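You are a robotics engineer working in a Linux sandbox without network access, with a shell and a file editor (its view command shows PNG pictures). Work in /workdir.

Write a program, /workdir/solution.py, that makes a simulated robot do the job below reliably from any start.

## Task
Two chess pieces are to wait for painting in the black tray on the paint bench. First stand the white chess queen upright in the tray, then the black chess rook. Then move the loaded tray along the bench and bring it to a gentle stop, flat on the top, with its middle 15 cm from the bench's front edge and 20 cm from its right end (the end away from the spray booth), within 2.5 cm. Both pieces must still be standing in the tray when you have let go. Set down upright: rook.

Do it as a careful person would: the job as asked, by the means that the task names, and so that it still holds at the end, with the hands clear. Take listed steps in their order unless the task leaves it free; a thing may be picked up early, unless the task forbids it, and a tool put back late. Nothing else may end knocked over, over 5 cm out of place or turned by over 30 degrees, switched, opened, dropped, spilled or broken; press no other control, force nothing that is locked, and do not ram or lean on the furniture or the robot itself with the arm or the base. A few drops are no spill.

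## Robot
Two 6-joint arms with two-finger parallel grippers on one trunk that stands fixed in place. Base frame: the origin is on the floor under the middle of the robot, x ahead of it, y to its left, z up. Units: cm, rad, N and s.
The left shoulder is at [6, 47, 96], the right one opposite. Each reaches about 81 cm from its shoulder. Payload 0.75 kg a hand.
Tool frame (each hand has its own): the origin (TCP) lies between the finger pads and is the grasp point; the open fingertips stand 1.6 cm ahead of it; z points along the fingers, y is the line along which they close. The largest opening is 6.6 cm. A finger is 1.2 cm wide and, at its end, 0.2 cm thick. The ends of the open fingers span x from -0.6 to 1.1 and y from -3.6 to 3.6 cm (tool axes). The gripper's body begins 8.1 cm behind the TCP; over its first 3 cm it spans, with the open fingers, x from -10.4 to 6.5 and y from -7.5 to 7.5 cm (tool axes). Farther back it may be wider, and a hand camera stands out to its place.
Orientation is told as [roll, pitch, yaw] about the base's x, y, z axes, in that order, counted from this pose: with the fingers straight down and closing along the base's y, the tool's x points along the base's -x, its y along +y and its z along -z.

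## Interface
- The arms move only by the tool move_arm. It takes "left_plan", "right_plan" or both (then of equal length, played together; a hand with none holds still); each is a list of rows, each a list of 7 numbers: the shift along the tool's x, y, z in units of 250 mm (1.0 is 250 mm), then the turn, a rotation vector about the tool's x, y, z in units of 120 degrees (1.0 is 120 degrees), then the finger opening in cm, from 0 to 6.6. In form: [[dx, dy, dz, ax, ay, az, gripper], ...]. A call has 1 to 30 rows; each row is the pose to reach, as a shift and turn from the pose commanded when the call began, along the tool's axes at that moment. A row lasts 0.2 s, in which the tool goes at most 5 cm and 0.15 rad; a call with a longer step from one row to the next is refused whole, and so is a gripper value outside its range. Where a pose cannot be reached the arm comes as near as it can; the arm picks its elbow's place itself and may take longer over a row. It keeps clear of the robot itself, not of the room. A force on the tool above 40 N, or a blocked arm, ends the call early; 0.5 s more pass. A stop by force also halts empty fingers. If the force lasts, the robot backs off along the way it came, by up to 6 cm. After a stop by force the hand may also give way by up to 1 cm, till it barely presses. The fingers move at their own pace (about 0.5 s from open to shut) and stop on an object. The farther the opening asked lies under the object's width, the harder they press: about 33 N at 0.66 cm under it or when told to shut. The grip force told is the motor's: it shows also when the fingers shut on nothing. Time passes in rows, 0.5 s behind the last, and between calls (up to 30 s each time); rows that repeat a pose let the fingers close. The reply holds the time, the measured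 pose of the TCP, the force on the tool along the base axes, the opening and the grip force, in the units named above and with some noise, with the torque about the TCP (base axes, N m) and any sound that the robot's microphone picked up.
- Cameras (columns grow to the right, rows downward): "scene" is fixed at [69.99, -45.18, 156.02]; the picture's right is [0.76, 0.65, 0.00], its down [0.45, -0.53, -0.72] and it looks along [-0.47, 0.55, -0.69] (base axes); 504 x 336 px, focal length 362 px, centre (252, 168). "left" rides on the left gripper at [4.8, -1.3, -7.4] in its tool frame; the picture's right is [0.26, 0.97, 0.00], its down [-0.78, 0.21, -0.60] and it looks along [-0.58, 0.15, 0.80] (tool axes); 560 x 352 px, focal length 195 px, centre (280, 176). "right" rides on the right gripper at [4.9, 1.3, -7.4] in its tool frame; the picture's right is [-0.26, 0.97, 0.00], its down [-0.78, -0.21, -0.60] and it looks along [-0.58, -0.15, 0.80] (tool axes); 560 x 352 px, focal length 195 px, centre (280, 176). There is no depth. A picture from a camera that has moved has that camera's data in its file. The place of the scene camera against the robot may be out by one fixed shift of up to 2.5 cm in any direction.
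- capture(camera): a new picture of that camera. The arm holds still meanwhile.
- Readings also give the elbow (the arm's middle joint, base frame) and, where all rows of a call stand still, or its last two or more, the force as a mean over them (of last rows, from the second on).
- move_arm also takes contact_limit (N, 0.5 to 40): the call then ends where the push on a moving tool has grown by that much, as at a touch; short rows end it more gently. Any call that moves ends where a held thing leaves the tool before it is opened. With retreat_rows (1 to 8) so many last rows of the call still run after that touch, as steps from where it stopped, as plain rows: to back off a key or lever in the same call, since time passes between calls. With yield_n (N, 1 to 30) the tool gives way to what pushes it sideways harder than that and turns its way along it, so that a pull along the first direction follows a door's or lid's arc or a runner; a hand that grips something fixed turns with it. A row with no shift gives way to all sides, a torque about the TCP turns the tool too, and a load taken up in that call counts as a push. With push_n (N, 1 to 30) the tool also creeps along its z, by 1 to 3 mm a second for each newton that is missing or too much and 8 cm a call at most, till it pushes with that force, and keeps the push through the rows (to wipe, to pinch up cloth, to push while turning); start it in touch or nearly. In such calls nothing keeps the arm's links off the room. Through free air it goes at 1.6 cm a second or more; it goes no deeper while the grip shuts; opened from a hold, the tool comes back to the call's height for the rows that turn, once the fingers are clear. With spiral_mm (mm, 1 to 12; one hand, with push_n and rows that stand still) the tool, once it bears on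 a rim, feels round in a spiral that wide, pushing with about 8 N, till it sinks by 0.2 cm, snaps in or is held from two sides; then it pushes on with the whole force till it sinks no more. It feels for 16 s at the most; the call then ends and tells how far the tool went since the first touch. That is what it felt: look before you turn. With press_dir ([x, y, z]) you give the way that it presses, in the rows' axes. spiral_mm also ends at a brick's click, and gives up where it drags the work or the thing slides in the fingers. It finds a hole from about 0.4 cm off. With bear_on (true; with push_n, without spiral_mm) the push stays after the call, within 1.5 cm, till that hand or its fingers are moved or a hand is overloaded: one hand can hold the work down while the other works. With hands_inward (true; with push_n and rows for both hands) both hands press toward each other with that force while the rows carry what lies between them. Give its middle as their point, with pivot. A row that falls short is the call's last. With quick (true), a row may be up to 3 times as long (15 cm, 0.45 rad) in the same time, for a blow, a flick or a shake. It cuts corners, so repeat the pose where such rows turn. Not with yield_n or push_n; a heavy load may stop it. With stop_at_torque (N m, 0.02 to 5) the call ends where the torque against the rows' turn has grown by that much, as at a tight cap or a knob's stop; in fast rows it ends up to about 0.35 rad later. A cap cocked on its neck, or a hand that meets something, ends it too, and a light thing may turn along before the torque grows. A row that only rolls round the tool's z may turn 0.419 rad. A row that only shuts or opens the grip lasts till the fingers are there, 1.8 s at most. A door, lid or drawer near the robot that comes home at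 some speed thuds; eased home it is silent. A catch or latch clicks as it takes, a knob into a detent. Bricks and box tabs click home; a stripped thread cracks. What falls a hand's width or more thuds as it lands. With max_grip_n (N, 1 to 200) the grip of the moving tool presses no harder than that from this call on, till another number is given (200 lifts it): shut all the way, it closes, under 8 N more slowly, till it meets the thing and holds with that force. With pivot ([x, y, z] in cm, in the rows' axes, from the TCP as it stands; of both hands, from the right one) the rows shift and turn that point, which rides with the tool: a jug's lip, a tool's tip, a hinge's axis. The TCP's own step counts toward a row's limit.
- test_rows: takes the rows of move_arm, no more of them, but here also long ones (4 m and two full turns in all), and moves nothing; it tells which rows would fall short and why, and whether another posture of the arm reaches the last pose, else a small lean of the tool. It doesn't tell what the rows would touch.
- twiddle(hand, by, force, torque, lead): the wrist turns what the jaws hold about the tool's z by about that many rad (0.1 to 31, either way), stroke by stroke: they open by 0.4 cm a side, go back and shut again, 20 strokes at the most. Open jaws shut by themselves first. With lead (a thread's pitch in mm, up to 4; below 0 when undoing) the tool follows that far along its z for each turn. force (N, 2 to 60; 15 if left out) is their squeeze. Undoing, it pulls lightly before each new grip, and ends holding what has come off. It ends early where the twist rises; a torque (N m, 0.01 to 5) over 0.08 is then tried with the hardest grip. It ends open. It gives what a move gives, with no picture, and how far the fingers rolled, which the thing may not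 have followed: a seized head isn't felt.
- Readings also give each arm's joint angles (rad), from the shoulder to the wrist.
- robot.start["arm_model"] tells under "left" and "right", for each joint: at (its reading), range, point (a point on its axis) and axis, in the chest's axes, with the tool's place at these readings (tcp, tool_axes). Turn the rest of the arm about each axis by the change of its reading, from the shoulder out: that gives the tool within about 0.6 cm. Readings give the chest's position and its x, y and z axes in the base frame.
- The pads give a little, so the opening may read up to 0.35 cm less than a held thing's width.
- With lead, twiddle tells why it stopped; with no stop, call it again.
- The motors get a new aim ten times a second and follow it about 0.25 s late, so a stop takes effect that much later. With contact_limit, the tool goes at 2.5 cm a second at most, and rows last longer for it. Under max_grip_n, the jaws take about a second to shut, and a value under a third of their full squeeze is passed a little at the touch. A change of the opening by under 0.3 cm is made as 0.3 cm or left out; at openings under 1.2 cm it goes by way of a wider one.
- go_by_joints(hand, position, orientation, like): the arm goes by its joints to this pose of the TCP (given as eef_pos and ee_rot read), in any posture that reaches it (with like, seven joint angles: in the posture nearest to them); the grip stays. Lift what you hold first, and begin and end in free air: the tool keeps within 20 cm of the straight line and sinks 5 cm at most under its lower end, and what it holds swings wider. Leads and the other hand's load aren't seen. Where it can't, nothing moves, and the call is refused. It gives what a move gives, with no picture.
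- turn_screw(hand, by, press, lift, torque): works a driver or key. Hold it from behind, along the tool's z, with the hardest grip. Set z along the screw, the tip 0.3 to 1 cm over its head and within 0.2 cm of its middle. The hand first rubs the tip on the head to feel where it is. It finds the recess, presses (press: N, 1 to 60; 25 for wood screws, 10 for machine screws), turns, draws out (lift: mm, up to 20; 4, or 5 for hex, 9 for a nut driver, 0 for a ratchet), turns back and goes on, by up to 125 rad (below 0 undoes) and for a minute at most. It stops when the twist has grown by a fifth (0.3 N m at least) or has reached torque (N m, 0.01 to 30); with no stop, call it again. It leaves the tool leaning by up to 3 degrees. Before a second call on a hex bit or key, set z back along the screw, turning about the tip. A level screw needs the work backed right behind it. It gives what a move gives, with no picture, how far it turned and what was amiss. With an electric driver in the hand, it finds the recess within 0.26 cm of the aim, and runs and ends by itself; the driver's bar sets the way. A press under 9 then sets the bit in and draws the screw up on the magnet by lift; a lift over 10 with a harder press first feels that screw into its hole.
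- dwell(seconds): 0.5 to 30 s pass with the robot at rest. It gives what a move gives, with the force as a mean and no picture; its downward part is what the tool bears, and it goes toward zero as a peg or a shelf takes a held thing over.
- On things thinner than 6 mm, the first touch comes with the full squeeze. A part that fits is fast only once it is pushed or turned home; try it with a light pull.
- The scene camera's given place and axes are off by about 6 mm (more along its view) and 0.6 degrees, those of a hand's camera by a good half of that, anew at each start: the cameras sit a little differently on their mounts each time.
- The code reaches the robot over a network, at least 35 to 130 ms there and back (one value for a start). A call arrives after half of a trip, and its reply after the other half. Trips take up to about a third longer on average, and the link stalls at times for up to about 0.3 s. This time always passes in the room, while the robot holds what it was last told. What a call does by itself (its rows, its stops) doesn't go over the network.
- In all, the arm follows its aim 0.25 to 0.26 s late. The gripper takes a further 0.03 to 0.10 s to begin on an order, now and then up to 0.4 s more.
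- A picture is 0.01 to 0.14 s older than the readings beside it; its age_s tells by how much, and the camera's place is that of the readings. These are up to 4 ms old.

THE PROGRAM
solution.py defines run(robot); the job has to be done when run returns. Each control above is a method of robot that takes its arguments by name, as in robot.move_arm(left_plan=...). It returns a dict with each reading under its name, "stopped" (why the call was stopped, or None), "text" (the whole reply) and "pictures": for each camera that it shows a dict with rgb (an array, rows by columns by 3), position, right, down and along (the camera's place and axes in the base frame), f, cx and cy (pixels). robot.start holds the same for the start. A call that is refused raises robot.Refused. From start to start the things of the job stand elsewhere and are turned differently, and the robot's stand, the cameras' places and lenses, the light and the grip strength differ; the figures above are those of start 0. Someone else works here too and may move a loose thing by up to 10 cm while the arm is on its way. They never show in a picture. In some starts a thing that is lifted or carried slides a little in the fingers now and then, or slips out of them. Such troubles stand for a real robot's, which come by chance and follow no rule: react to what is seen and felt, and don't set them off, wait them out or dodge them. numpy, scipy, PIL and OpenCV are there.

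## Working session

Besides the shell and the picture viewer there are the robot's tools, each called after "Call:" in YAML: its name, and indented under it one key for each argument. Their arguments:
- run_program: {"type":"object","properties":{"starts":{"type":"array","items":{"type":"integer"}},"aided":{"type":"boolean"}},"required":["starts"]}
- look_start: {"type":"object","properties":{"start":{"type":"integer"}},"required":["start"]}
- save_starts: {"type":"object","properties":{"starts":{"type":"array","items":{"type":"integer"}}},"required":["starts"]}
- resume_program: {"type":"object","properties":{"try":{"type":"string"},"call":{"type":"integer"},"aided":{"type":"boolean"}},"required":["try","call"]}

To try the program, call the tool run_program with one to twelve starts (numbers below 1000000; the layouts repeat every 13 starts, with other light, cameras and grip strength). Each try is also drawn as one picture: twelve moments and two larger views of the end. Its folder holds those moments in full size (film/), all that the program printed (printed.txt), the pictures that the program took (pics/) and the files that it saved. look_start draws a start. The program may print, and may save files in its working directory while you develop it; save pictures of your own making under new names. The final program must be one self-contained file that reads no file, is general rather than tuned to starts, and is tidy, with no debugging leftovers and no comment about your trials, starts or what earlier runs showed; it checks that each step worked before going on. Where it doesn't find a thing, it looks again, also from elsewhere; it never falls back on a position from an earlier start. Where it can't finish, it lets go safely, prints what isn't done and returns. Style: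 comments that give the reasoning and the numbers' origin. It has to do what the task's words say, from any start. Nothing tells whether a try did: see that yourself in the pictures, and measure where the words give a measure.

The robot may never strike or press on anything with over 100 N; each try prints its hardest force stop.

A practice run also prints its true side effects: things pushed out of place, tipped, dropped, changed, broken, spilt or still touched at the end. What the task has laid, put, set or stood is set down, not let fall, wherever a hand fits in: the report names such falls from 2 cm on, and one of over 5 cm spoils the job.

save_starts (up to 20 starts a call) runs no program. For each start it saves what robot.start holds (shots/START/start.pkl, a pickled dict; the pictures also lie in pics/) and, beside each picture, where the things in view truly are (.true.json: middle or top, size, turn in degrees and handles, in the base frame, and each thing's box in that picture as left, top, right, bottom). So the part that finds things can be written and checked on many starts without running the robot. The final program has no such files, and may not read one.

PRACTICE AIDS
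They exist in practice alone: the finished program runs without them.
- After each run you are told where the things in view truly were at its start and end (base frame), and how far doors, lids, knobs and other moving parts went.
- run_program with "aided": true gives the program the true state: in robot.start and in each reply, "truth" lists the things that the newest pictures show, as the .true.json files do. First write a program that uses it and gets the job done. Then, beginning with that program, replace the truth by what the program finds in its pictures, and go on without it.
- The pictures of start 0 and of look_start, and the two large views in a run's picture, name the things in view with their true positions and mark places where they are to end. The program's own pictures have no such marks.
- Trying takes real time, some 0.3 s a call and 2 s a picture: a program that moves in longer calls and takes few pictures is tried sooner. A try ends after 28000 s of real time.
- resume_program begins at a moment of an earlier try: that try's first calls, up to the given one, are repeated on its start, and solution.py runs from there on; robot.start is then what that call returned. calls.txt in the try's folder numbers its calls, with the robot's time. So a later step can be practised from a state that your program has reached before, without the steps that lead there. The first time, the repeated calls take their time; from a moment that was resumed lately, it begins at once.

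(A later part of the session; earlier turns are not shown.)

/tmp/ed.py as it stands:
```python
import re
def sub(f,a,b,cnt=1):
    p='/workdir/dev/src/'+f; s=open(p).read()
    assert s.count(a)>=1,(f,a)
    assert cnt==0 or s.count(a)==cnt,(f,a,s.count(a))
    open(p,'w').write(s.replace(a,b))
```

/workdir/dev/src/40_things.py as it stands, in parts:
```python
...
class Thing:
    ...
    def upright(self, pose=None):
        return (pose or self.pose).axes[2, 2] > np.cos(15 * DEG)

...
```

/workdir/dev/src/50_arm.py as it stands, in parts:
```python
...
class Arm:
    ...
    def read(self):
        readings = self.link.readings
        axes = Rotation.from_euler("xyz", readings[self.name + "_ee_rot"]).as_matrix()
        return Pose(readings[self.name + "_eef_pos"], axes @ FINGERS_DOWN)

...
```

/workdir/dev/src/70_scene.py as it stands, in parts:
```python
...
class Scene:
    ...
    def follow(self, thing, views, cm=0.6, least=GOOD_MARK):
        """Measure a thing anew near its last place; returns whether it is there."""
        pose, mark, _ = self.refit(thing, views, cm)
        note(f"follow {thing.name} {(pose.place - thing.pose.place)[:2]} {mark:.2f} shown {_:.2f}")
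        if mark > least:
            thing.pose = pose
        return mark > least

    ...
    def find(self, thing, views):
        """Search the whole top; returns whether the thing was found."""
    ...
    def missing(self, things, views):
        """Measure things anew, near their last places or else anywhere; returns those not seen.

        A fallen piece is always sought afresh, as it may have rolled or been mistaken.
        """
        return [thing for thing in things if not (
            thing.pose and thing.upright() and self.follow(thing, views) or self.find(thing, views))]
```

```bash
cd /workdir/dev; cat src/75_plan.py src/80_job.py
```

```text
# -------------------------------------------------------------------------------- planning

PAD = np.array([0.22, 0.0, 0.0])    # the middle of the pads, in tool axes
LOOK_BACK = 7.0       # the hand comes and goes along its fingers, from this far back
LOOK_HEIGHT = 12.0    # fingers this high are well over the tray and the pieces
PIECE_OPENING = 4.6   # 1.3 cm to spare on each side of a head, and slim enough between pieces
LYING_OPENING = 3.2   # a lying piece cannot be knocked over, and may be close to a wall
WALL_OPENING = 2.6    # 1 cm to spare on each side of the tray's wall
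CARRY_HEIGHT = TRAY_HEIGHT + 1.6    # low, but over the rim even if the piece slides a little
LEAST_GAP = 0.6
LEANS = np.array([5, 15, 25, 35, 45, 55, 62, 68]) * DEG
# To stand a lying piece up, the hand has to pitch by 95 degrees. From the outer two of these
# leans, its body keeps 2.5 cm over the bench both before and after.
LYING_LEANS = np.array([-33, -15, 5, 25, 47]) * DEG


def backed(hand, distance=LOOK_BACK):
    return hand.shifted(-distance * hand.axes[:, 2])


def lean_of(hand):
    return np.arctan2(-hand.axes[2, 0], -hand.axes[2, 2])


def opening_for(piece):
    return PIECE_OPENING if piece.upright() else LYING_OPENING


def cheapest(options):
    """Of pairs of cost and plan, the one that costs least."""
    return min(options, key=lambda option: option[0], default=(np.inf, None))


def cost_of(arm, room, hand, width, lift=CARRY_HEIGHT):
    """How awkward it is to work in this pose and to come and go; infinite if it can't be done."""
    poses = [hand, backed(hand, LOOK_BACK / 2), backed(hand), hand.shifted(lift * UP)]
    strain = max(arm.strain(pose) for pose in poses)
    if strain > MOST_STRAIN:
        return np.inf
    points = hand_points(width)
    gap = room.gaps(poses, points).min()
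    if gap < LEAST_GAP or hand(points[points[:, 2] < -4])[:, 2].min() < TOP + 1:
        return np.inf
    # At 25 degrees of lean the camera sees a piece from the side, and the body is still high.
    off = abs(lean_of(hand) / DEG - 25)
    return strain ** 2 + (3 - gap) ** 2 / 3 + (off / 40) ** 2 + min((off / 27) ** 6, 2)


def grips(piece, lean):
    """Poses of a hand with this lean that have the piece's head between the pads."""
    head, floor = piece.pose(piece.head * UP), piece.pose(piece.rings)[..., 2].min()
    along = bearing(piece.pose.axes[:, 2])
    for heading in np.arange(24) * 15 * DEG if piece.upright() else (along, along + np.pi):
        axes = hand_axes(heading, lean)
        hand = Pose(head - axes @ PAD, axes)
        # The tips stay 0.25 cm over the floor. A flat hand is for reaching far, and gains
        # 0.8 cm more by gripping with the tips.
        too_deep = (floor + 0.25 - hand([TIP_NEAR, TIP_FAR])[:, 2].min()) / np.cos(lean)
        yield backed(hand, max(too_deep, 0.8 * (lean > 60 * DEG)))


def plan_put(arm, room, piece, hold, places, tilt):
    """The cost, and the hand's pose for setting the held piece down at one of the places."""
    hands = [(0.3 * rank, piece.resting(place, spin * 15 * DEG, tilt) @ hold.inverse())
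             for rank, place in enumerate(places) for spin in range(24)]
    return cheapest((extra + cost_of(arm, room, hand, PIECE_OPENING), hand)
                    for extra, hand in hands)


def plan_move(arms, room, piece, places, tilt):
    """The cost, and the easiest arm and grip for bringing a piece to one of the places."""
    plans = []
    for arm, lean in itertools.product(arms, LEANS if piece.upright() else LYING_LEANS):
        cost, pick = cheapest((cost_of(arm, room, hand, opening_for(piece)), hand)
                              for hand in grips(piece, lean))
        if cost < np.inf:
            cost += plan_put(arm, room, piece, pick.inverse() @ piece.pose, places, tilt)[0]
            plans.append((cost, (arm, pick)))
    return cheapest(plans)


def plan_slide(arms, scene, way):
    """The cost, and the easiest arm and pinch on the middle of a wall to slide the tray so."""
    tray, plans = scene.tray.pose, []
    with_pieces, without = scene.room(scene.tray), scene.room(*scene.things)
    for arm, quarter, side, lean in itertools.product(arms, range(4), (-1, 1), LEANS[:5]):
        axes = hand_axes(quarter * np.pi / 2, lean)
        wall = side * axes[:, 1] * (np.array([TRAY_WIDTH, TRAY_LENGTH, 0]) - TRAY_WALL) / 2
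        # The tips go 1.7 cm down the wall, which leaves 0.9 cm over the tray's floor.
        tips = wall + (TRAY_HEIGHT - 1.7 + 0.5 * np.sin(lean)) * UP
        pinch = tray @ Pose(tips - axes @ (TIP_NEAR + TIP_FAR) / 2, axes)
        cost = (cost_of(arm, with_pieces, pinch, WALL_OPENING, 0)
                + cost_of(arm, without, pinch.shifted(way), WALL_OPENING, 0))
        # Off the line of the tray's middle, the drag would twist the wall in the pads.
        lever = abs(np.cross(tray.axes @ wall, way)[2]) / np.linalg.norm(way)
        plans.append((cost + lever / 8, (arm, pinch)))
    return cheapest(plans)


def plan_lookouts(arm, point):
    """The cost, and the arm with the poses from which it sees a place steeply from three sides."""
    sides, spot = [], np.r_[point[:2], TOP]
    for heading in bearing(spot - arm.shoulder) + np.array([-50, 0, 50]) * DEG:
        poses = [backed(Pose(spot, hand_axes(heading, lean)), LOOK_HEIGHT / np.cos(lean))
                 for lean in LEANS[1:6]]
        sides.append(cheapest((arm.strain(pose) ** 2 + 2 * lean_of(pose), pose)
                              for pose in poses if arm.strain(pose) < 0.8))
    cost = sum(min(cost, 5) for cost, _ in sides) + np.linalg.norm(arm.pose().place - spot) / 40
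    return cost, (arm, [pose for _, pose in sides if pose])


def plan_path(arm, room, end, points, lifts, allowed=lambda _: True):
    """Waypoints to a pose: the straight way, or a higher one, or one round a corner."""
    start, plans = arm.pose(), []
    aside = np.cross(UP, level(bearing(end.place - start.place)))
    middle = start.toward(end, 0.5)
    # In a wide turn, the shorter way round may lead through the wrist's stop.
    wide = np.linalg.norm(start.change_to(end)[:3]) > 100 * DEG
    if wide:
        heading = bearing(middle.place - arm.shoulder) + (arm.twist(start) + arm.twist(end)) / 2
        middle.axes = hand_axes(heading, (lean_of(start) + lean_of(end)) / 2)
    for lift, swerve in itertools.product(lifts, (0, -4, 4, -8, 8, -13, 13)):
        way = [start, start.shifted(lift * UP), middle.shifted(lift * UP + swerve * aside),
               end.shifted(lift * UP), end]
        poses = [a.toward(b, share) for a, b in zip(way, way[1:])
                 for share in np.arange(0, 1, 1 / np.linalg.norm(b.place - a.place).clip(1))]
        if swerve == lift == 0 or (allowed(way[2]) and max(map(arm.strain, poses[1:])) < np.inf):
            # Each cm of the way counts by how much nearer than 2.5 cm it comes to anything.
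            near = np.sum((2.5 - room.gaps(poses, points)).clip(0) ** 4) / 10
            plans.append((near + 0.7 * lift + 0.1 * abs(swerve),
                          list(itertools.compress(way[1:], [lift, swerve or wide, lift, True]))))
    return cheapest(plans)[1]


# --------------------------------------------------------------------------------- the job

# Where the left hand takes its first pictures (x, y, height over the top, heading in degrees);
# the right hand mirrors them. They overlap, and the last two look out over the bench's edges.
SURVEY = [(24, 28, 21, -35), (27, 12, 20, -35), (41, 14, 17, -35), (45, 20, 17, -80)]
PARK = (22, 36, 20, -35)
# Further places to look at for a missing thing, from the top's front right corner.
ELSEWHERE = [(12, 20, 0), (12, 45, 0), (28, 12, 0), (28, 35, 0)]
GRIP_FORCE = 20.0    # N; firm enough to drag the tray, far from harming solid plastic
# What the opening reads on a piece's head (1.8 to 2 cm thick) and on the tray's wall (0.5).
ON_HEAD, ON_WALL = (1.1, 2.4), (0.15, 1.1)
NEAR_ENOUGH = 0.8    # of the task's 2.5 cm, the rest is kept for errors in measuring
MOST_STEPS, MOST_TROUBLES = 16, 6    # the job takes 3 to 5 steps when nothing goes wrong
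# A fit on a useless picture can also fail in its sums; that too calls for a new look.
SETBACKS = (Trouble, ValueError, IndexError, cv2.error)


class Job:
    def __init__(self, robot):
        self.robot, self.link = robot, Link(robot)
        self.arms = [Arm(self.link, name) for name in ("left", "right")]
        self.scene = Scene(self.arms)
        self.sure = False    # whether the scene has been seen since the last trouble
        self.alarms = []     # places at which a thing was missed

    # Looking

    @staticmethod
    def station(arm, x, y, height, heading):
        return Pose([x, arm.side * y, TOP + height], hand_axes(arm.side * heading * DEG, 10 * DEG))

    def picture(self, arm):
        return View(self.robot.capture(camera=arm.name)["pictures"][arm.name], arm)

    def look(self, arm):
        """A picture, which also tells where the hand truly is."""
        view = self.picture(arm).classify()
        if self.scene.map.locate(view):
            arm.error = view.error
        view.backdrop = self.scene.map.backdrop(view)
        return view

    def look_from(self, arm, poses):
        views = []
        for pose in poses:
            self.travel(arm, pose)
            if arm.opening < WIDE_OPEN:
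                arm.set_jaws(WIDE_OPEN)
            views.append(self.look(arm))
        return views

    def inspect(self, point):
        return self.look_from(*cheapest(plan_lookouts(arm, point) for arm in self.arms)[1])

    def first_views(self, farther):
        """Pictures from the stations, moved so much farther out; the map is made of them."""
        for arm in self.arms:
            arm.error = np.zeros(6)
            hand = arm.pose()
            arm.set_jaws(WIDE_OPEN)
            arm.go(Pose([PARK[0], hand.place[1], TOP + PARK[2]], hand.axes), 12)
            arm.go(self.station(arm, *PARK), 12)
        views = []
        for arm in self.arms:
            own = []
            for x, *rest in SURVEY:
                arm.go(self.station(arm, x + farther, *rest), 12)
                own.append(self.picture(arm))
            arm.go(self.station(arm, *PARK), 12)
            calibrate_mount(arm, own)
            views += [view.classify() for view in own]
        self.scene.chart(views[:len(SURVEY)], views[len(SURVEY):])
        for view in views[::-1]:
            view.arm.error, view.backdrop = view.error, self.scene.map.backdrop(view)
        note(f"corner {self.scene.corner.place} {bearing(self.scene.corner.axes[:, 0]) / DEG:.1f}")
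        return views

    def survey(self, attempt):
        """Find all things, and whatever else stands on the bench, from the stations."""
        if self.scene.clutter is None:    # till all was found once, the map may be at fault
            self.scene = Scene(self.arms)
        scene = self.scene
        if scene.corner is None:
            views = self.first_views(3 * (attempt % 3))
        else:
            views = [view for arm in self.arms for view in self.look_from(
                arm, [self.station(arm, *station) for station in SURVEY])]
        faint = scene.rook.pose and scene.black_on_black(scene.rook)
        self.take_stock(scene.things, views + (self.inspect(scene.rook.middle()) if faint else []))
        scene.clutter = clutter(views, scene.map.on_top, scene.things)

    def take_stock(self, things, views):
        """Measure things anew in these views; while one is missing, add views from elsewhere."""
        scene = self.scene
        missing = scene.missing(things, views)
        likely = [thing.middle() for thing in dict.fromkeys([*missing, scene.tray]) if thing.pose]
        for place, arm in itertools.product([*likely, *scene.corner(ELSEWHERE)], self.arms):
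            if not missing:
                return
            fresh = self.look_from(*plan_lookouts(arm, place)[1])
            if fresh:
                views = views + fresh
                missing = scene.missing(missing, views)
        for thing in missing:
            # As it is nowhere else, a fainter likeness at its last place will do.
            if not (thing.pose and scene.follow(thing, views, least=POOR_MARK)):
                raise Trouble(f"the {thing.name} is not to be seen")

    def alarm(self, thing):
        """Give up the step, unless a survey since the same alarm has found the thing in place."""
        if all(np.linalg.norm(thing.middle() - place) > 1 for place in self.alarms):
            self.alarms.append(thing.middle())
            raise Trouble(f"the {thing.name} is not where it was")

    def check(self, arm, but=None):
        """A look in which no thing may have moved; someone else works here too."""
        view = self.look(arm)
        for thing in self.scene.others(but):
            if self.scene.has_moved(thing, view):
                self.alarm(thing)
        return view

    def aim_at(self, piece, arm, cm):
        """Measure a piece right before the hand, where the camera sees it best."""
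        view = self.check(arm, but=piece)
        if not (self.scene.black_on_black(piece) or self.scene.follow(piece, [view], cm)):
            self.alarm(piece)

    # Moving

    def travel(self, arm, target):
        """Take the empty hand to a pose, with the other one out of the way."""
        other = self.arms[arm is self.arms[0]]
        for mover, end in ((other, self.station(other, *PARK)), (arm, target)):
            if mover is arm or np.linalg.norm(other.pose().place - end.place) > 5:
                for pose in plan_path(mover, self.scene.room(), end, hand_points(mover.opening),
                                      (0, 2, 4, 7)):
                    mover.go(pose, 12)

    def grip(self, arm, widths, what):
        arm.set_jaws(0, max_grip_n=GRIP_FORCE)
        note(f"grip {arm.width()}")
        if not widths[0] < arm.width() < widths[1]:
            raise Trouble(f"the jaws shut to {arm.width():.1f} cm on {what}")

    def release(self, arm):
        """Open the jaws no wider than there is room for, and draw the hand back and up."""
        arm.set_jaws(arm.opening or (WALL_OPENING if arm.width() < ON_WALL[1] else PIECE_OPENING))
        if arm.pose().place[2] < TOP + LOOK_HEIGHT - 4:
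            arm.go(backed(arm.pose()), 6)
            self.look(arm)
        rise = TOP + LOOK_HEIGHT - 2 - arm.pose().place[2]
        if rise > 0.5:
            arm.go(arm.pose().shifted(rise * UP), 8)

    def pick_up(self, piece, arm, pick):
        """Grip a piece; returns its pose in the hand."""
        hold = pick.inverse() @ piece.pose
        self.travel(arm, backed(pick))
        arm.set_jaws(opening_for(piece))
        self.aim_at(piece, arm, 0.6)
        arm.go(piece.pose @ hold.inverse(), 6, 0.25)
        self.aim_at(piece, arm, 0.3)
        miss = arm.pose().place - (piece.pose @ hold.inverse()).place
        note(f"at pick {miss} F {self.link.readings[arm.name + '_force']}")
        if np.linalg.norm(miss) > 1.0:
            raise Trouble(f"the hand has missed the {piece.name}")
        hold = arm.pose().inverse() @ piece.pose
        hold.place[1] -= hold(piece.head * UP)[1]    # the jaws draw it to their middle
        self.grip(arm, ON_HEAD, f"the {piece.name}")
        return hold

    def carry(self, piece, arm, hold, put):
        """Take the held piece to above the place where the hand has this pose."""
        scene = self.scene

        def lifted(hand):
            lowest = (hand @ hold)(piece.rings)[..., 2].min()
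            return hand.shifted((TOP + CARRY_HEIGHT - lowest) * UP)

        arm.go(lifted(arm.pose()), 5, 0.4)
        points = np.vstack([hand_points(arm.width()), hold(solid_points(piece))])
        for pose in plan_path(arm, scene.room(piece), lifted(put), points, (0, 2.5),
                              lambda hand: scene.inside_edges(hand.place) > 5):
            self.still_held(piece, arm)
            arm.go(pose, 7)
        self.still_held(piece, arm)

    def still_held(self, piece, arm):
        if arm.width() < ON_HEAD[0]:
            raise Trouble(f"the {piece.name} has slipped out of the fingers")

    def set_down(self, piece, arm, hold, put):
        arm.go(put.shifted(0.7 * UP), 4)
        arm.touch_down()
        note(f"down at {arm.pose().place - put.place}")
        self.scene.let_rest(piece, arm.pose() @ hold)
        self.release(arm)

    def move_piece(self, piece, arm, pick, places, tilt=0.0):
        scene = self.scene
        note(f"plan {piece.name} {arm.name} lean {lean_of(pick) / DEG:.0f} head {bearing(pick.axes[:, 1]) / DEG - 90:.0f} strain {arm.strain(pick):.2f} tilt {tilt:.1f}")
        planned = pick.inverse() @ piece.pose
        put = plan_put(arm, scene.room(piece), piece, planned, places, tilt)[1]
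        hold = self.pick_up(piece, arm, pick)
        pick, put = arm.pose(), put @ planned @ hold.inverse()
        note(f"put lean {lean_of(put) / DEG:.0f} head {bearing(put.axes[:, 1]) / DEG - 90:.0f} strain {arm.strain(put):.2f} at {(put @ hold).place}")
        try:
            self.carry(piece, arm, hold, put)
            piece.pose = arm.pose() @ hold
            self.check(arm, but=piece)
        except Trouble:
            scene.let_rest(piece, arm.pose() @ hold)
            if arm.width() > ON_HEAD[0]:    # where it came from, there is room for it
                self.carry(piece, arm, hold, pick)
                self.set_down(piece, arm, hold, pick)
            raise
        self.set_down(piece, arm, hold, put)
        near = [thing for thing in scene.things if scene.inside_tray(piece.middle()) > 0
                and scene.inside_tray(thing.middle()) > 0] or [piece]
        self.take_stock(near, self.inspect(piece.middle()))

    def bring(self, piece):
        """One move of the piece toward standing in the tray.

        It goes by way of the bare bench if it is lying, or if that makes both moves much easier.
        """
        scene, room = self.scene, self.scene.room(piece)
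        spare = scene.free_places(piece, lambda place: max(
            np.linalg.norm(place - arm.shoulder) for arm in self.arms))
        if not piece.upright():
            ways = [(0.0, spare, 0.0), (20.0, spare, LYING)]
        elif spare and np.linalg.norm(spare[0] - piece.pose.place) > 6:
            ways = [(0.0, scene.slots(piece), 0.0), (2.0, spare, 0.0)]
        else:
            ways = [(0.0, scene.slots(piece), 0.0)]
        least, best = np.inf, None
        for extra, places, tilt in ways:
            if extra < least:
                cost, plan = plan_move(self.arms, room, piece, places, tilt)
                note(f"way {extra} cost {cost:.2f}")
                if cost + extra < least:
                    least, best = cost + extra, (*plan, places, tilt)
        if best is None:
            raise Trouble(f"no hand can get at the {piece.name}")
        self.move_piece(piece, *best)

    def slide_tray(self):
        """Pinch a wall and slide the tray: on the top it stays level and cannot be dropped."""
        scene, tray = self.scene, self.scene.tray
        for share in (1, 0.75, 0.5, 0.25):    # a part of the way, if no one arm reaches it all
            way = scene.tray_miss() * share
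            cost, (arm, pinch) = plan_slide(self.arms, scene, way)
            if cost < np.inf:
                break
        else:
            raise Trouble("no hand can get at the tray")
        note(f"slide {arm.name} way {way} cost {cost:.2f} lean {lean_of(pinch) / DEG:.0f} head {bearing(pinch.axes[:, 1]) / DEG - 90:.0f} at {pinch.place - tray.pose.place}")
        self.travel(arm, backed(pinch))
        arm.set_jaws(WALL_OPENING)
        self.check(arm)
        arm.go(pinch, 5, 0.25)
        self.grip(arm, ON_WALL, "the tray's wall")
        note(f"at pinch {arm.pose().place - pinch.place}")
        # Along the wall it is held where the hand has got to; across, the jaws centre it.
        off = (pinch.inverse() @ arm.pose()).place * [1, 0, 1]
        pinch = Pose(pinch(off), arm.pose().axes)
        points = np.vstack([hand_points(arm.width()), (pinch.inverse() @ tray.pose)(
            solid_points(tray))])
        try:
            for pose in plan_path(arm, scene.room(*scene.things), pinch.shifted(way), points, (0,),
                                  lambda hand: scene.inside_edges(hand(points)).min() > 0):
                arm.go(pose, 6)
            note(f"slid {arm.pose().place - pinch.shifted(way).place} F {self.link.readings[arm.name + '_force']} w {arm.width()}")
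            arm.touch_down()
        finally:
            for thing in scene.things:
                thing.pose = thing.pose.shifted((arm.pose().place - pinch.place) * [1, 1, 0])
        self.release(arm)
        self.take_stock(scene.things, self.inspect(tray.middle()))

    # The whole

    def to_do(self):
        """The steps that are still open, in the task's order, each in words and as a call."""
        scene = self.scene
        steps = [(f"stand the {piece.name} in the tray", partial(self.bring, piece))
                 for piece in (scene.queen, scene.rook)
                 if not (piece.pose and scene.stands_in_tray(piece))]
        if not scene.tray.pose or np.linalg.norm(scene.tray_miss()) > NEAR_ENOUGH:
            steps.append(("move the tray to its place", self.slide_tray))
        return steps

    def free_hands(self):
        """Lower what is still held until it rests, let go, and take the hands clear."""
        for arm in self.arms:
            if arm.opening == 0 and arm.width() > ON_WALL[0]:
                arm.touch_down()
            if arm.opening == 0 or arm.pose().place[2] < TOP + LOOK_HEIGHT - 2:
                self.release(arm)

    def work(self):
        """Step by step, each checked by a look; after any trouble, look at everything anew."""
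        troubles = 0
        for _ in range(MOST_STEPS):
            try:
                if not self.sure:
                    self.free_hands()
                    self.survey(troubles)
                    self.sure = True
                steps = self.to_do()
                if not steps:
                    return
                steps[0][1]()
            except SETBACKS as trouble:
                note(f"trouble {trouble!r}")
                print(f"Setback: {trouble}.")
                troubles, self.sure = troubles + 1, False
                if troubles == MOST_TROUBLES:
                    return

    def finish(self):
        """Take the hands clear, and tell how far the job has got."""
        try:
            self.free_hands()
            for arm in self.arms:
                self.travel(arm, self.station(arm, *PARK))
        except SETBACKS as trouble:
            print(f"The hands could not be parked: {trouble}.")
        steps = self.to_do()
        for words, _ in steps:
            print(f"Not done: {words}.")
        if not steps:
            print("Done." if self.sure else "Not done: the last check of the tray and the pieces.")


def run(robot):
    job = Job(robot)
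    job.work()
    job.finish()
```

```bash
cd /workdir/dev; ls /tmp/ed.py; python - <<'E'
exec(open('/tmp/ed.py').read())
sub('70_scene.py','''        return [thing for thing in things if not (
            thing.pose and thing.upright() and self.follow(thing, views) or self.find(thing, views))]''','''        return [thing for thing in things
                if not (thing.pose and thing.upright() and self.follow(thing, views))
                and not self.find(thing, views)]''')
E
cp -r src src_v4; python mk.py dev; cat rec.py; cat ev2.py
```

```text
/tmp/ed.py
1666 lines


# ---- dev only: record every reply
import pickle as _pickle
np.set_printoptions(linewidth=200,suppress=True,precision=2)
_rec=None
def note(text):
    t=f'[{len(_rec.log)-1}] {text}'; open('notes.txt','a').write(t+'\n')
    if text.startswith('TROUBLE'): print(t[:150])
class _Rec:
    def __init__(s,robot): s._r=robot; s.start=robot.start; s.Refused=robot.Refused; s.log=[('start',{},robot.start)]
    def __getattr__(s,n):
        f=getattr(s._r,n)
        def g(**k):
            r=f(**k); s.log.append((n,k,r)); return r
        return g
_run=run
def run(robot):
    global _rec
    _rec=r=_Rec(robot)
    try: _run(r)
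    finally: _pickle.dump(r.log,open('log.pkl','wb'))
import sys,glob,pickle,numpy as np
from scipy.spatial.transform import Rotation as R
np.set_printoptions(precision=1,suppress=True)
for d in sorted(glob.glob(f'/workdir/runs/{sys.argv[1]}*')):
    L=pickle.load(open(d+'/log.pkl','rb')); last={}; ev=[]; held={}
    for i,(n,k,r) in enumerate(L):
        if r.get('stopped'): ev.append(f'[{i}] STOP {r["stopped"][:90]}')
        if r.get('sound'): ev.append(f'[{i}] SOUND {r["sound"]}')
        if 'left_width' in r: rd=r
        T={t['name']:t for t in r.get('truth',[])}
        for nm in ('printed queen','printed rook','resin vat','printed mount','sponge'):
            if nm not in T: continue
            c=np.array(T[nm]['centre']); tilt=T[nm].get('tilt',0)
            grip=[a for a in('left','right') if rd[a+'_width']<2.6]
            if nm in last:
                dd=np.linalg.norm(c-last[nm][0])
                if dd>0.6 and not grip and not last[nm][2]:
                    near=min((np.linalg.norm(np.array(rd[a+'_eef_pos'])-last[nm][0]),a) for a in('left','right'))
                    ev.append(f'[{i}] {nm[-5:]} {last[nm][0]}->{c} hand {near[0]:.0f} t{rd["t"]}')
                if abs(tilt-last[nm][1])>3: ev.append(f'[{i}] {nm[-5:]} tilt {tilt}')
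            last[nm]=(c,tilt,grip)
            if grip and 'vat' not in nm:
                a=grip[0]; p=np.array(rd[a+'_eef_pos'])
                if np.linalg.norm(p-c)<4:
                    h=R.from_euler('xyz',rd[a+'_ee_rot']).inv().apply(c-p)
                    if nm in held and np.linalg.norm(h-held[nm])>0.45: ev.append(f'[{i}] {nm[-5:]} slid {h-held[nm]}')
                    held[nm]=h
            elif not grip: held.pop(nm,None)
    print(d.split('/')[-1],len(L),'; '.join(ev))
```

Call:
run_program:
  starts: [123,124,125,126,127,128,129,130,131,132,133,134]
  aided: true

```text
start 123: the program ran to its end; ended at 261 s after 116 calls; force stops 0; side effects: none; picture: runs/022_start123/film.png
truly, at the start (base frame, cm): printed queen middle [46.5, 1.0, 92.9], turned -115.0 degrees; vat top [35.9, 32.6, 90.4], turned 90.0 degrees; printed rook middle [41.6, 0.7, 92.3], turned 82.0 degrees; resin vat middle [35.9, 32.6, 91.5], turned 90.0 degrees; paint bench front top top [38.5, 17.5, 90.0], turned -90.0 degrees; paint bench second drawer middle [45.0, 12.3, 76.8], slid to 0.0 (shut 0.0, open 36.0); sponge middle [57.0, -5.0, 91.6]
truly, at the end (base frame, cm): printed queen middle [39.3, -2.1, 93.3], turned -135.0 degrees; vat top [39.3, 0.2, 90.4], turned 89.0 degrees; printed rook middle [39.6, 3.2, 92.7], turned 94.0 degrees; resin vat middle [39.3, 0.2, 91.5], turned 89.0 degrees; paint bench front top top [38.5, 17.5, 90.0], turned -90.0 degrees; printed mount middle [50.5, -14.5, 91.0], turned 90.0 degrees
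truly, parts that move: paint bench second drawer slides from 0 (shut) to 360 (open) mm: 0 at the start, 0 to 0 on the way, 0 at the end; spray cleaner trigger turns from 0 (shut) to 20 (open) degrees: -0 at the start, -0 to -0 on the way, -0 at the end; paint bench first drawer slides from 0 (shut) to 360 (open) mm: 0 at the start, 0 to 0 on the way, 0 at the end
Setback: the rook is not where it was.
Done.

start 124: the program ran to its end; ended at 261 s after 119 calls; force stops 0; side effects: none; picture: runs/022_start124/film.png
truly, at the start (base frame, cm): printed queen middle [51.1, 6.6, 92.9], turned 75.0 degrees; vat top [39.9, 34.1, 90.4], turned 90.0 degrees; printed rook middle [43.7, -16.0, 92.3], turned 48.0 degrees; resin vat middle [39.9, 34.1, 91.5], turned 90.0 degrees; paint bench front top top [38.5, 17.5, 90.0], turned -90.0 degrees; printed mount middle [50.3, -14.5, 91.0], turned 90.0 degrees; sponge middle [57.0, -5.0, 91.6]; paint bench second drawer middle [45.0, 12.3, 76.8], slid to 0.0 (shut 0.0, open 36.0)
truly, at the end (base frame, cm): printed queen middle [38.9, -2.1, 93.3], turned 84.0 degrees; vat top [38.8, 0.2, 90.4], turned 87.0 degrees; printed rook middle [39.0, 3.4, 92.7], turned 72.0 degrees; resin vat middle [38.8, 0.2, 91.5], turned 87.0 degrees; paint bench front top top [38.5, 17.5, 90.0], turned -90.0 degrees; printed mount middle [50.3, -14.5, 91.0], turned 90.0 degrees
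truly, parts that move: paint bench second drawer slides from 0 (shut) to 360 (open) mm: 0 at the start, 0 to 0 on the way, 0 at the end; spray cleaner trigger turns from 0 (shut) to 20 (open) degrees: -0 at the start, -0 to -0 on the way, -0 at the end
Done.

start 125: the program ran to its end; ended at 211 s after 93 calls; force stops 0; side effects: none; picture: runs/022_start125/film.png
truly, at the start (base frame, cm): printed queen middle [37.2, -3.0, 92.9], turned 117.0 degrees; vat top [55.4, 13.9, 90.4], turned 90.0 degrees; printed rook middle [35.9, 1.8, 92.3], turned 132.0 degrees; resin vat middle [55.4, 13.9, 91.5], turned 90.0 degrees; paint bench front top top [48.5, 12.5, 90.0], turned -90.0 degrees; printed mount middle [48.7, -19.5, 91.0], turned 90.0 degrees; paint bench second drawer middle [55.0, 7.3, 76.8], slid to 0.0 (shut 0.0, open 36.0); sponge middle [67.0, -10.0, 91.6]
truly, at the end (base frame, cm): printed queen middle [50.4, -7.7, 93.3], turned 148.0 degrees; vat top [49.7, -4.9, 90.4], turned 89.0 degrees; printed rook middle [50.1, -2.1, 92.7], turned 150.0 degrees; resin vat middle [49.7, -4.9, 91.5], turned 89.0 degrees; paint bench front top top [48.5, 12.5, 90.0], turned -90.0 degrees; printed mount middle [48.7, -19.5, 91.0], turned 90.0 degrees
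truly, parts that move: paint bench second drawer slides from 0 (shut) to 360 (open) mm: 0 at the start, 0 to 0 on the way, 0 at the end; spray cleaner trigger turns from 0 (shut) to 20 (open) degrees: -0 at the start, -0 to -0 on the way, -0 at the end
Done.

start 126: the program ran to its end; ended at 212 s after 94 calls; force stops 0; side effects: none; picture: runs/022_start126/film.png
truly, at the start (base frame, cm): printed queen middle [42.6, -2.3, 92.9], turned -33.0 degrees; vat top [35.2, 17.2, 90.4], turned 90.0 degrees; printed rook middle [36.5, -6.7, 92.3], turned -69.0 degrees; resin vat middle [35.2, 17.2, 91.5], turned 90.0 degrees; paint bench front top top [38.5, 12.5, 90.0], turned -90.0 degrees; printed mount middle [48.3, -19.5, 91.0], turned 90.0 degrees; sponge middle [57.0, -10.0, 91.6]; paint bench second drawer middle [45.0, 7.3, 76.8], slid to 0.0 (shut 0.0, open 36.0)
truly, at the end (base frame, cm): printed queen middle [38.7, -8.0, 93.3], turned -20.0 degrees; vat top [39.2, -5.9, 90.4], turned 89.0 degrees; printed rook middle [39.1, -3.0, 92.7], turned -71.0 degrees; resin vat middle [39.2, -5.9, 91.5], turned 89.0 degrees; paint bench front top top [38.5, 12.5, 90.0], turned -90.0 degrees; printed mount middle [48.3, -19.5, 91.0], turned 90.0 degrees
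truly, parts that move: paint bench second drawer slides from 0 (shut) to 360 (open) mm: 0 at the start, 0 to 0 on the way, 0 at the end; spray cleaner trigger turns from 0 (shut) to 20 (open) degrees: -0 at the start, -0 to -0 on the way, -0 at the end
Done.

start 127: the program ran to its end; ended at 211 s after 97 calls; force stops 0; side effects: none; picture: runs/022_start127/film.png
truly, at the start (base frame, cm): printed queen middle [45.2, -3.1, 92.9], turned 69.0 degrees; vat top [50.8, 16.5, 90.4], turned 90.0 degrees; printed rook middle [52.6, 3.6, 92.3], turned -6.0 degrees; resin vat middle [50.8, 16.5, 91.5], turned 90.0 degrees; paint bench front top top [38.5, 12.5, 90.0], turned -90.0 degrees; printed mount middle [52.0, -19.5, 91.0], turned 90.0 degrees; sponge middle [57.0, -10.0, 91.6]; paint bench second drawer middle [45.0, 7.3, 76.8], slid to 0.0 (shut 0.0, open 36.0)
truly, at the end (base frame, cm): printed queen middle [41.0, -8.2, 93.3], turned 63.0 degrees; vat top [40.1, -5.0, 90.4], turned 89.0 degrees; printed rook middle [40.5, -1.9, 92.7], turned -19.0 degrees; resin vat middle [40.1, -5.0, 91.5], turned 89.0 degrees; paint bench front top top [38.5, 12.5, 90.0], turned -90.0 degrees; printed mount middle [52.0, -19.5, 91.0], turned 90.0 degrees; spray booth power switch middle [54.9, 57.0, 120.9], turned to -11.0 degrees (shut -11.0, open 11.0)
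truly, parts that move: paint bench second drawer slides from 0 (shut) to 360 (open) mm: 0 at the start, 0 to 0 on the way, 0 at the end; spray booth power switch turns from -11 (shut) to 11 (open) degrees: -11 at the start, -11 to -11 on the way, -11 at the end; spray cleaner trigger turns from 0 (shut) to 20 (open) degrees: -0 at the start, -0 to -0 on the way, -0 at the end
Done.

start 128: the program ran to its end; ended at 245 s after 112 calls; force stops 0; side effects: none; picture: runs/022_start128/film.png
truly, at the start (base frame, cm): printed queen middle [40.1, -2.9, 92.9], turned -21.0 degrees; vat top [57.1, 13.7, 90.4], turned 90.0 degrees; printed rook middle [45.7, -5.7, 92.3], turned 76.0 degrees; resin vat middle [57.1, 13.7, 91.5], turned 90.0 degrees; paint bench front top top [43.5, 12.5, 90.0], turned -90.0 degrees; printed mount middle [56.1, -19.5, 91.0], turned 90.0 degrees; paint bench second drawer middle [50.0, 7.3, 76.8], slid to 0.0 (shut 0.0, open 36.0); sponge middle [62.0, -10.0, 91.6]
truly, at the end (base frame, cm): printed queen middle [46.3, -7.7, 93.3], turned 19.0 degrees; vat top [44.8, -5.1, 90.4], turned 94.0 degrees; printed rook middle [45.3, -2.1, 92.7], turned 99.0 degrees; resin vat middle [44.8, -5.1, 91.5], turned 94.0 degrees; paint bench front top top [43.5, 12.5, 90.0], turned -90.0 degrees; printed mount middle [56.1, -19.5, 91.0], turned 90.0 degrees
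truly, parts that move: paint bench second drawer slides from 0 (shut) to 360 (open) mm: 0 at the start, 0 to 0 on the way, 0 at the end; spray cleaner trigger turns from 0 (shut) to 20 (open) degrees: -0 at the start, -0 to -0 on the way, -0 at the end
Done.

start 129: the program ran to its end; ended at 251 s after 118 calls; force stops 0; side effects: none; picture: runs/022_start129/film.png
truly, at the start (base frame, cm): printed queen middle [57.7, 13.5, 92.9], turned 116.0 degrees; vat top [41.2, 20.6, 90.4], turned 90.0 degrees; printed rook middle [46.5, -15.7, 92.3], turned 3.0 degrees; resin vat middle [41.2, 20.6, 91.5], turned 90.0 degrees; paint bench front top top [43.5, 17.5, 90.0], turned -90.0 degrees; printed mount middle [56.1, -14.5, 91.0], turned 90.0 degrees; sponge middle [62.0, -5.0, 91.6]; paint bench second drawer middle [50.0, 12.3, 76.8], slid to 0.0 (shut 0.0, open 36.0)
truly, at the end (base frame, cm): printed queen middle [44.1, -2.7, 93.3], turned 95.0 degrees; vat top [44.5, 0.1, 90.4], turned 88.0 degrees; printed rook middle [44.5, 3.0, 92.7], turned 32.0 degrees; resin vat middle [44.5, 0.1, 91.5], turned 88.0 degrees; paint bench front top top [43.5, 17.5, 90.0], turned -90.0 degrees; printed mount middle [56.1, -14.5, 91.0], turned 90.0 degrees
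truly, parts that move: paint bench second drawer slides from 0 (shut) to 360 (open) mm: 0 at the start, 0 to 0 on the way, 0 at the end; spray cleaner trigger turns from 0 (shut) to 20 (open) degrees: -0 at the start, -0 to -0 on the way, -0 at the end
Done.

start 130: the program ran to its end; ended at 304 s after 142 calls; force stops 0; side effects: none; picture: runs/022_start130/film.png
truly, at the start (base frame, cm): printed queen middle [25.6, 10.1, 92.9], turned -157.0 degrees; vat top [45.9, 12.9, 90.4], turned 90.0 degrees; printed rook middle [42.1, -10.7, 92.3], turned 168.0 degrees; resin vat middle [45.9, 12.9, 91.5], turned 90.0 degrees; paint bench front top top [38.5, 12.5, 90.0], turned -90.0 degrees; printed mount middle [40.5, -19.5, 91.0], turned 90.0 degrees; sponge middle [57.0, -10.0, 91.6]; paint bench second drawer middle [45.0, 7.3, 76.8], slid to 0.0 (shut 0.0, open 36.0)
truly, at the end (base frame, cm): printed queen middle [40.1, -7.5, 93.3], turned -144.0 degrees; vat top [39.7, -4.7, 90.4], turned 89.0 degrees; printed rook middle [40.5, -1.7, 92.7], turned -146.0 degrees; resin vat middle [39.7, -4.7, 91.5], turned 89.0 degrees; paint bench front top top [38.5, 12.5, 90.0], turned -90.0 degrees; printed mount middle [40.5, -19.5, 91.0], turned 90.0 degrees
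truly, parts that move: paint bench second drawer slides from 0 (shut) to 360 (open) mm: 0 at the start, 0 to 0 on the way, 0 at the end; spray cleaner trigger turns from 0 (shut) to 20 (open) degrees: -0 at the start, -0 to -0 on the way, -0 at the end
Setback: the rook is not where it was.
Done.

start 131: the program ran to its end; ended at 264 s after 119 calls; force stops 0; side effects: none; picture: runs/022_start131/film.png
truly, at the start (base frame, cm): printed queen middle [53.9, 1.7, 92.9], turned 86.0 degrees; vat top [48.9, 18.6, 90.4], turned 90.0 degrees; printed rook middle [49.7, -12.8, 92.3], turned 139.0 degrees; resin vat middle [48.9, 18.6, 91.5], turned 90.0 degrees; paint bench front top top [43.5, 12.5, 90.0], turned -90.0 degrees; printed mount middle [55.0, -19.5, 91.0], turned 90.0 degrees; sponge middle [62.0, -10.0, 91.6]; paint bench second drawer middle [50.0, 7.3, 76.8], slid to 0.0 (shut 0.0, open 36.0)
truly, at the end (base frame, cm): printed queen middle [44.5, -7.5, 93.3], turned 100.0 degrees; vat top [44.6, -4.9, 90.4], turned 91.0 degrees; printed rook middle [45.0, -1.9, 92.7], turned 159.0 degrees; resin vat middle [44.6, -4.9, 91.5], turned 91.0 degrees; paint bench front top top [43.5, 12.5, 90.0], turned -90.0 degrees; printed mount middle [55.0, -19.5, 91.0], turned 90.0 degrees
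truly, parts that move: paint bench second drawer slides from 0 (shut) to 360 (open) mm: 0 at the start, 0 to 0 on the way, 0 at the end; spray cleaner trigger turns from 0 (shut) to 20 (open) degrees: -0 at the start, -0 to -0 on the way, -0 at the end
Done.

start 132: the program ran to its end; ended at 226 s after 97 calls; force stops 0; side effects: none; picture: runs/022_start132/film.png
truly, at the start (base frame, cm): printed queen middle [33.5, -6.6, 92.9], turned -172.0 degrees; vat top [34.5, 23.3, 90.4], turned 90.0 degrees; printed rook middle [36.8, -13.1, 92.3], turned -138.0 degrees; resin vat middle [34.5, 23.3, 91.5], turned 90.0 degrees; paint bench front top top [38.5, 7.5, 90.0], turned -90.0 degrees; printed mount middle [48.3, -24.5, 91.0], turned 90.0 degrees; sponge middle [57.0, -15.0, 91.6]; paint bench second drawer middle [45.0, 2.3, 76.8], slid to 0.0 (shut 0.0, open 36.0)
truly, at the end (base frame, cm): printed queen middle [38.4, -12.2, 93.3], turned -161.0 degrees; vat top [38.9, -9.8, 90.4], turned 88.0 degrees; printed rook middle [39.0, -6.9, 92.7], turned -137.0 degrees; resin vat middle [38.9, -9.8, 91.5], turned 88.0 degrees; paint bench front top top [38.5, 7.5, 90.0], turned -90.0 degrees; printed mount middle [48.3, -24.5, 91.0], turned 90.0 degrees; sponge middle [57.0, -15.0, 91.6]
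truly, parts that move: paint bench second drawer slides from 0 (shut) to 360 (open) mm: 0 at the start, 0 to 0 on the way, 0 at the end; spray cleaner trigger turns from 0 (shut) to 20 (open) degrees: -0 at the start, -0 to -0 on the way, -0 at the end; paint bench first drawer slides from 0 (shut) to 360 (open) mm: 0 at the start, 0 to 0 on the way, 0 at the end
Done.

start 133: the program ran to its end; ended at 304 s after 140 calls; force stops 0; side effects: none; picture: runs/022_start133/film.png
truly, at the start (base frame, cm): printed queen middle [41.1, -1.9, 92.9], turned -42.0 degrees; vat top [48.2, 10.3, 90.4], turned 90.0 degrees; printed rook middle [41.6, -8.3, 92.3], turned -168.0 degrees; resin vat middle [48.2, 10.3, 91.5], turned 90.0 degrees; paint bench front top top [43.5, 12.5, 90.0], turned -90.0 degrees; printed mount middle [55.0, -19.5, 91.0], turned 90.0 degrees; sponge middle [62.0, -10.0, 91.6]; paint bench second drawer middle [50.0, 7.3, 76.8], slid to 0.0 (shut 0.0, open 36.0)
truly, at the end (base frame, cm): printed queen middle [44.6, -7.3, 93.3], turned -34.0 degrees; vat top [44.5, -4.8, 90.4], turned 88.0 degrees; printed rook middle [45.3, -1.9, 92.7], turned -167.0 degrees; resin vat middle [44.5, -4.8, 91.5], turned 88.0 degrees; paint bench front top top [43.5, 12.5, 90.0], turned -90.0 degrees; printed mount middle [55.0, -19.5, 91.0], turned 90.0 degrees
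truly, parts that move: paint bench second drawer slides from 0 (shut) to 360 (open) mm: 0 at the start, 0 to 0 on the way, 0 at the end; spray cleaner trigger turns from 0 (shut) to 20 (open) degrees: -0 at the start, -0 to -0 on the way, -0 at the end
Setback: the rook is not where it was.
Done.

start 134: the program ran to its end; ended at 350 s after 167 calls; force stops 0; side effects: none; picture: runs/022_start134/film.png
truly, at the start (base frame, cm): printed queen middle [50.4, -11.2, 92.9], turned 128.0 degrees; vat top [49.6, 12.4, 90.4], turned 90.0 degrees; printed rook middle [63.0, -6.3, 92.3], turned 163.0 degrees; resin vat middle [49.6, 12.4, 91.5], turned 90.0 degrees; paint bench front top top [48.5, 7.5, 90.0], turned -90.0 degrees; printed mount middle [60.2, -24.5, 91.0], turned 90.0 degrees; sponge middle [67.0, -15.0, 91.6]; paint bench second drawer middle [55.0, 2.3, 76.8], slid to 0.0 (shut 0.0, open 36.0)
truly, at the end (base frame, cm): printed queen middle [49.3, -11.9, 93.3], turned 157.0 degrees; vat top [49.3, -9.3, 90.4], turned 87.0 degrees; printed rook middle [49.8, -6.7, 92.7], turned -172.0 degrees; resin vat middle [49.3, -9.3, 91.5], turned 87.0 degrees; paint bench front top top [48.5, 7.5, 90.0], turned -90.0 degrees; printed mount middle [60.2, -24.5, 91.0], turned 90.0 degrees
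truly, parts that move: paint bench second drawer slides from 0 (shut) to 360 (open) mm: 0 at the start, 0 to 0 on the way, 0 at the end; spray booth power switch turns from -11 (shut) to 11 (open) degrees: -11 at the start, -11 to -11 on the way, -11 at the end; spray cleaner trigger turns from 0 (shut) to 20 (open) degrees: -0 at the start, -0 to -0 on the way, -0 at the end
Setback: the rook is not where it was.
Done.
```

```bash
cd /workdir/dev; python ev2.py 022; python c20.py 022 2>&1 | tail -20; python d7.py 022 2>&1 | tail -30
```

```text
022_start123 117 [47]  rook [41.6  0.7 92.3]->[37.9 -7.8 92.3] hand 8 t114.6
022_start124 120 [83]  rook slid [-0.1  0.8  0.1]
022_start125 94 
022_start126 95 
022_start127 98 
022_start128 113 
022_start129 119 
022_start130 143 [50]  rook [ 42.1 -10.7  92.3]->[ 45.4 -18.1  92.3] hand 2 t115.0; [83]  rook tilt 4; [83]  rook slid [ 0.2 -0.  -0.6]
022_start131 120 
022_start132 98 
022_start133 141 [48]  rook [41.6 -8.3 92.3]->[50.8 -5.7 92.3] hand 8 t113.4; [103]  rook slid [-0.1 -0.4  0. ]
022_start134 168 [101]  rook [43.7 -1.9 92.3]->[36.4  4.9 92.3] hand 8 t216.6
022_start123 [101]slide r[0.  0.4]
022_start125 [77]slide q[ 0.4 -0.2]
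022_start126 [79]slide q[-0.7  0.2] [79]slide r[-0.3  0.5]
022_start127 [81]slide q[ 0.5 -0.5] [81]slide r[0.3 0.3]
022_start128 [78]slide q[ 0.8 -0.1]
022_start129 [103]slide q[-0.4 -0.1] [103]slide r[-0.4  0.3]
022_start130 [127]slide r[0.3 0.5]
022_start131 [103]slide r[0.  0.4]
022_start132 [82]slide q[-0.8  0.3] [82]slide r[-0.2  0.5]
agree True 320 med 101 max 232 16(124:54) 17(130:52) 18(123:74) 18(134:81) 19(129:54)
down 31 med -0.22 max -0.1 -0.42(125:58) -0.37(129:87) -0.37(133:108) -0.36(127:38) -0.34(130:87)
find queen 12 med 0.86 max 0.89 0.8(128:24) 0.8(129:24) 0.84(126:24) 0.85(130:24) 0.85(134:24)
find rook 16 med 0.78 max 0.84 0.68(134:24) 0.73(124:24) 0.73(130:74) 0.75(133:70) 0.76(129:24)
find tray 12 med 0.8 max 0.91 0.65(126:24) 0.68(129:24) 0.69(132:24) 0.76(123:24) 0.76(124:24)
follow queen 42 med 0.85 max 0.94 0.73(123:95) 0.75(123:46) 0.75(126:71) 0.76(123:114) 0.77(133:118)
follow queen single 26 med 0.82 max 0.93 0.6(123:29) 0.62(131:30) 0.68(129:30) 0.7(125:29) 0.72(123:27)
follow rook 35 med 0.75 max 0.99 0.0(123:67) 0.0(134:123) 0.01(133:70) 0.02(130:74) 0.63(123:95) 0.66(124:98) 0.68(133:118) 0.69(127:74) 0.7(133:93) 0.71(127:94) 0.72(126:71)
follow rook single 41 med 0.73 max 0.81 0.0(123:49) 0.0(133:50) 0.02(134:103) 0.11(130:52) 0.49(130:80) 0.57(131:54) 0.58(124:54) 0.59(130:77) 0.6(129:54) 0.62(134:81) 0.63(124:51)
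follow tray 41 med 0.63 max 0.81 0.52(123:95) 0.55(132:76) 0.56(124:117) 0.56(134:146) 0.57(124:98)
glance queen 35 med 0.87 max 0.97 0.64(131:58) 0.64(133:100) 0.7(133:105) 0.77(132:61) 0.78(123:82)
glance rook 17 med 0.8 max 0.87 0.69(127:30) 0.7(127:27) 0.71(127:35) 0.72(128:30) 0.78(133:27)
grip head 31 med 1.71 max 1.87 1.54(131:31) 1.55(128:53) 1.56(127:55) 1.58(132:54) 1.59(123:30)
grip wall 13 med 0.6 max 0.62 0.37(128:96) 0.57(129:102) 0.59(124:103) 0.59(128:77) 0.59(131:102)
miss pick 31 med -0.16 max -0.06 -0.28(124:54) -0.24(123:29) -0.22(127:30) -0.21(128:52) -0.21(130:103)
miss pinch 13 med -0.21 max -0.11 -0.39(124:103) -0.38(125:76) -0.37(131:102) -0.34(133:123) -0.31(130:126)
```

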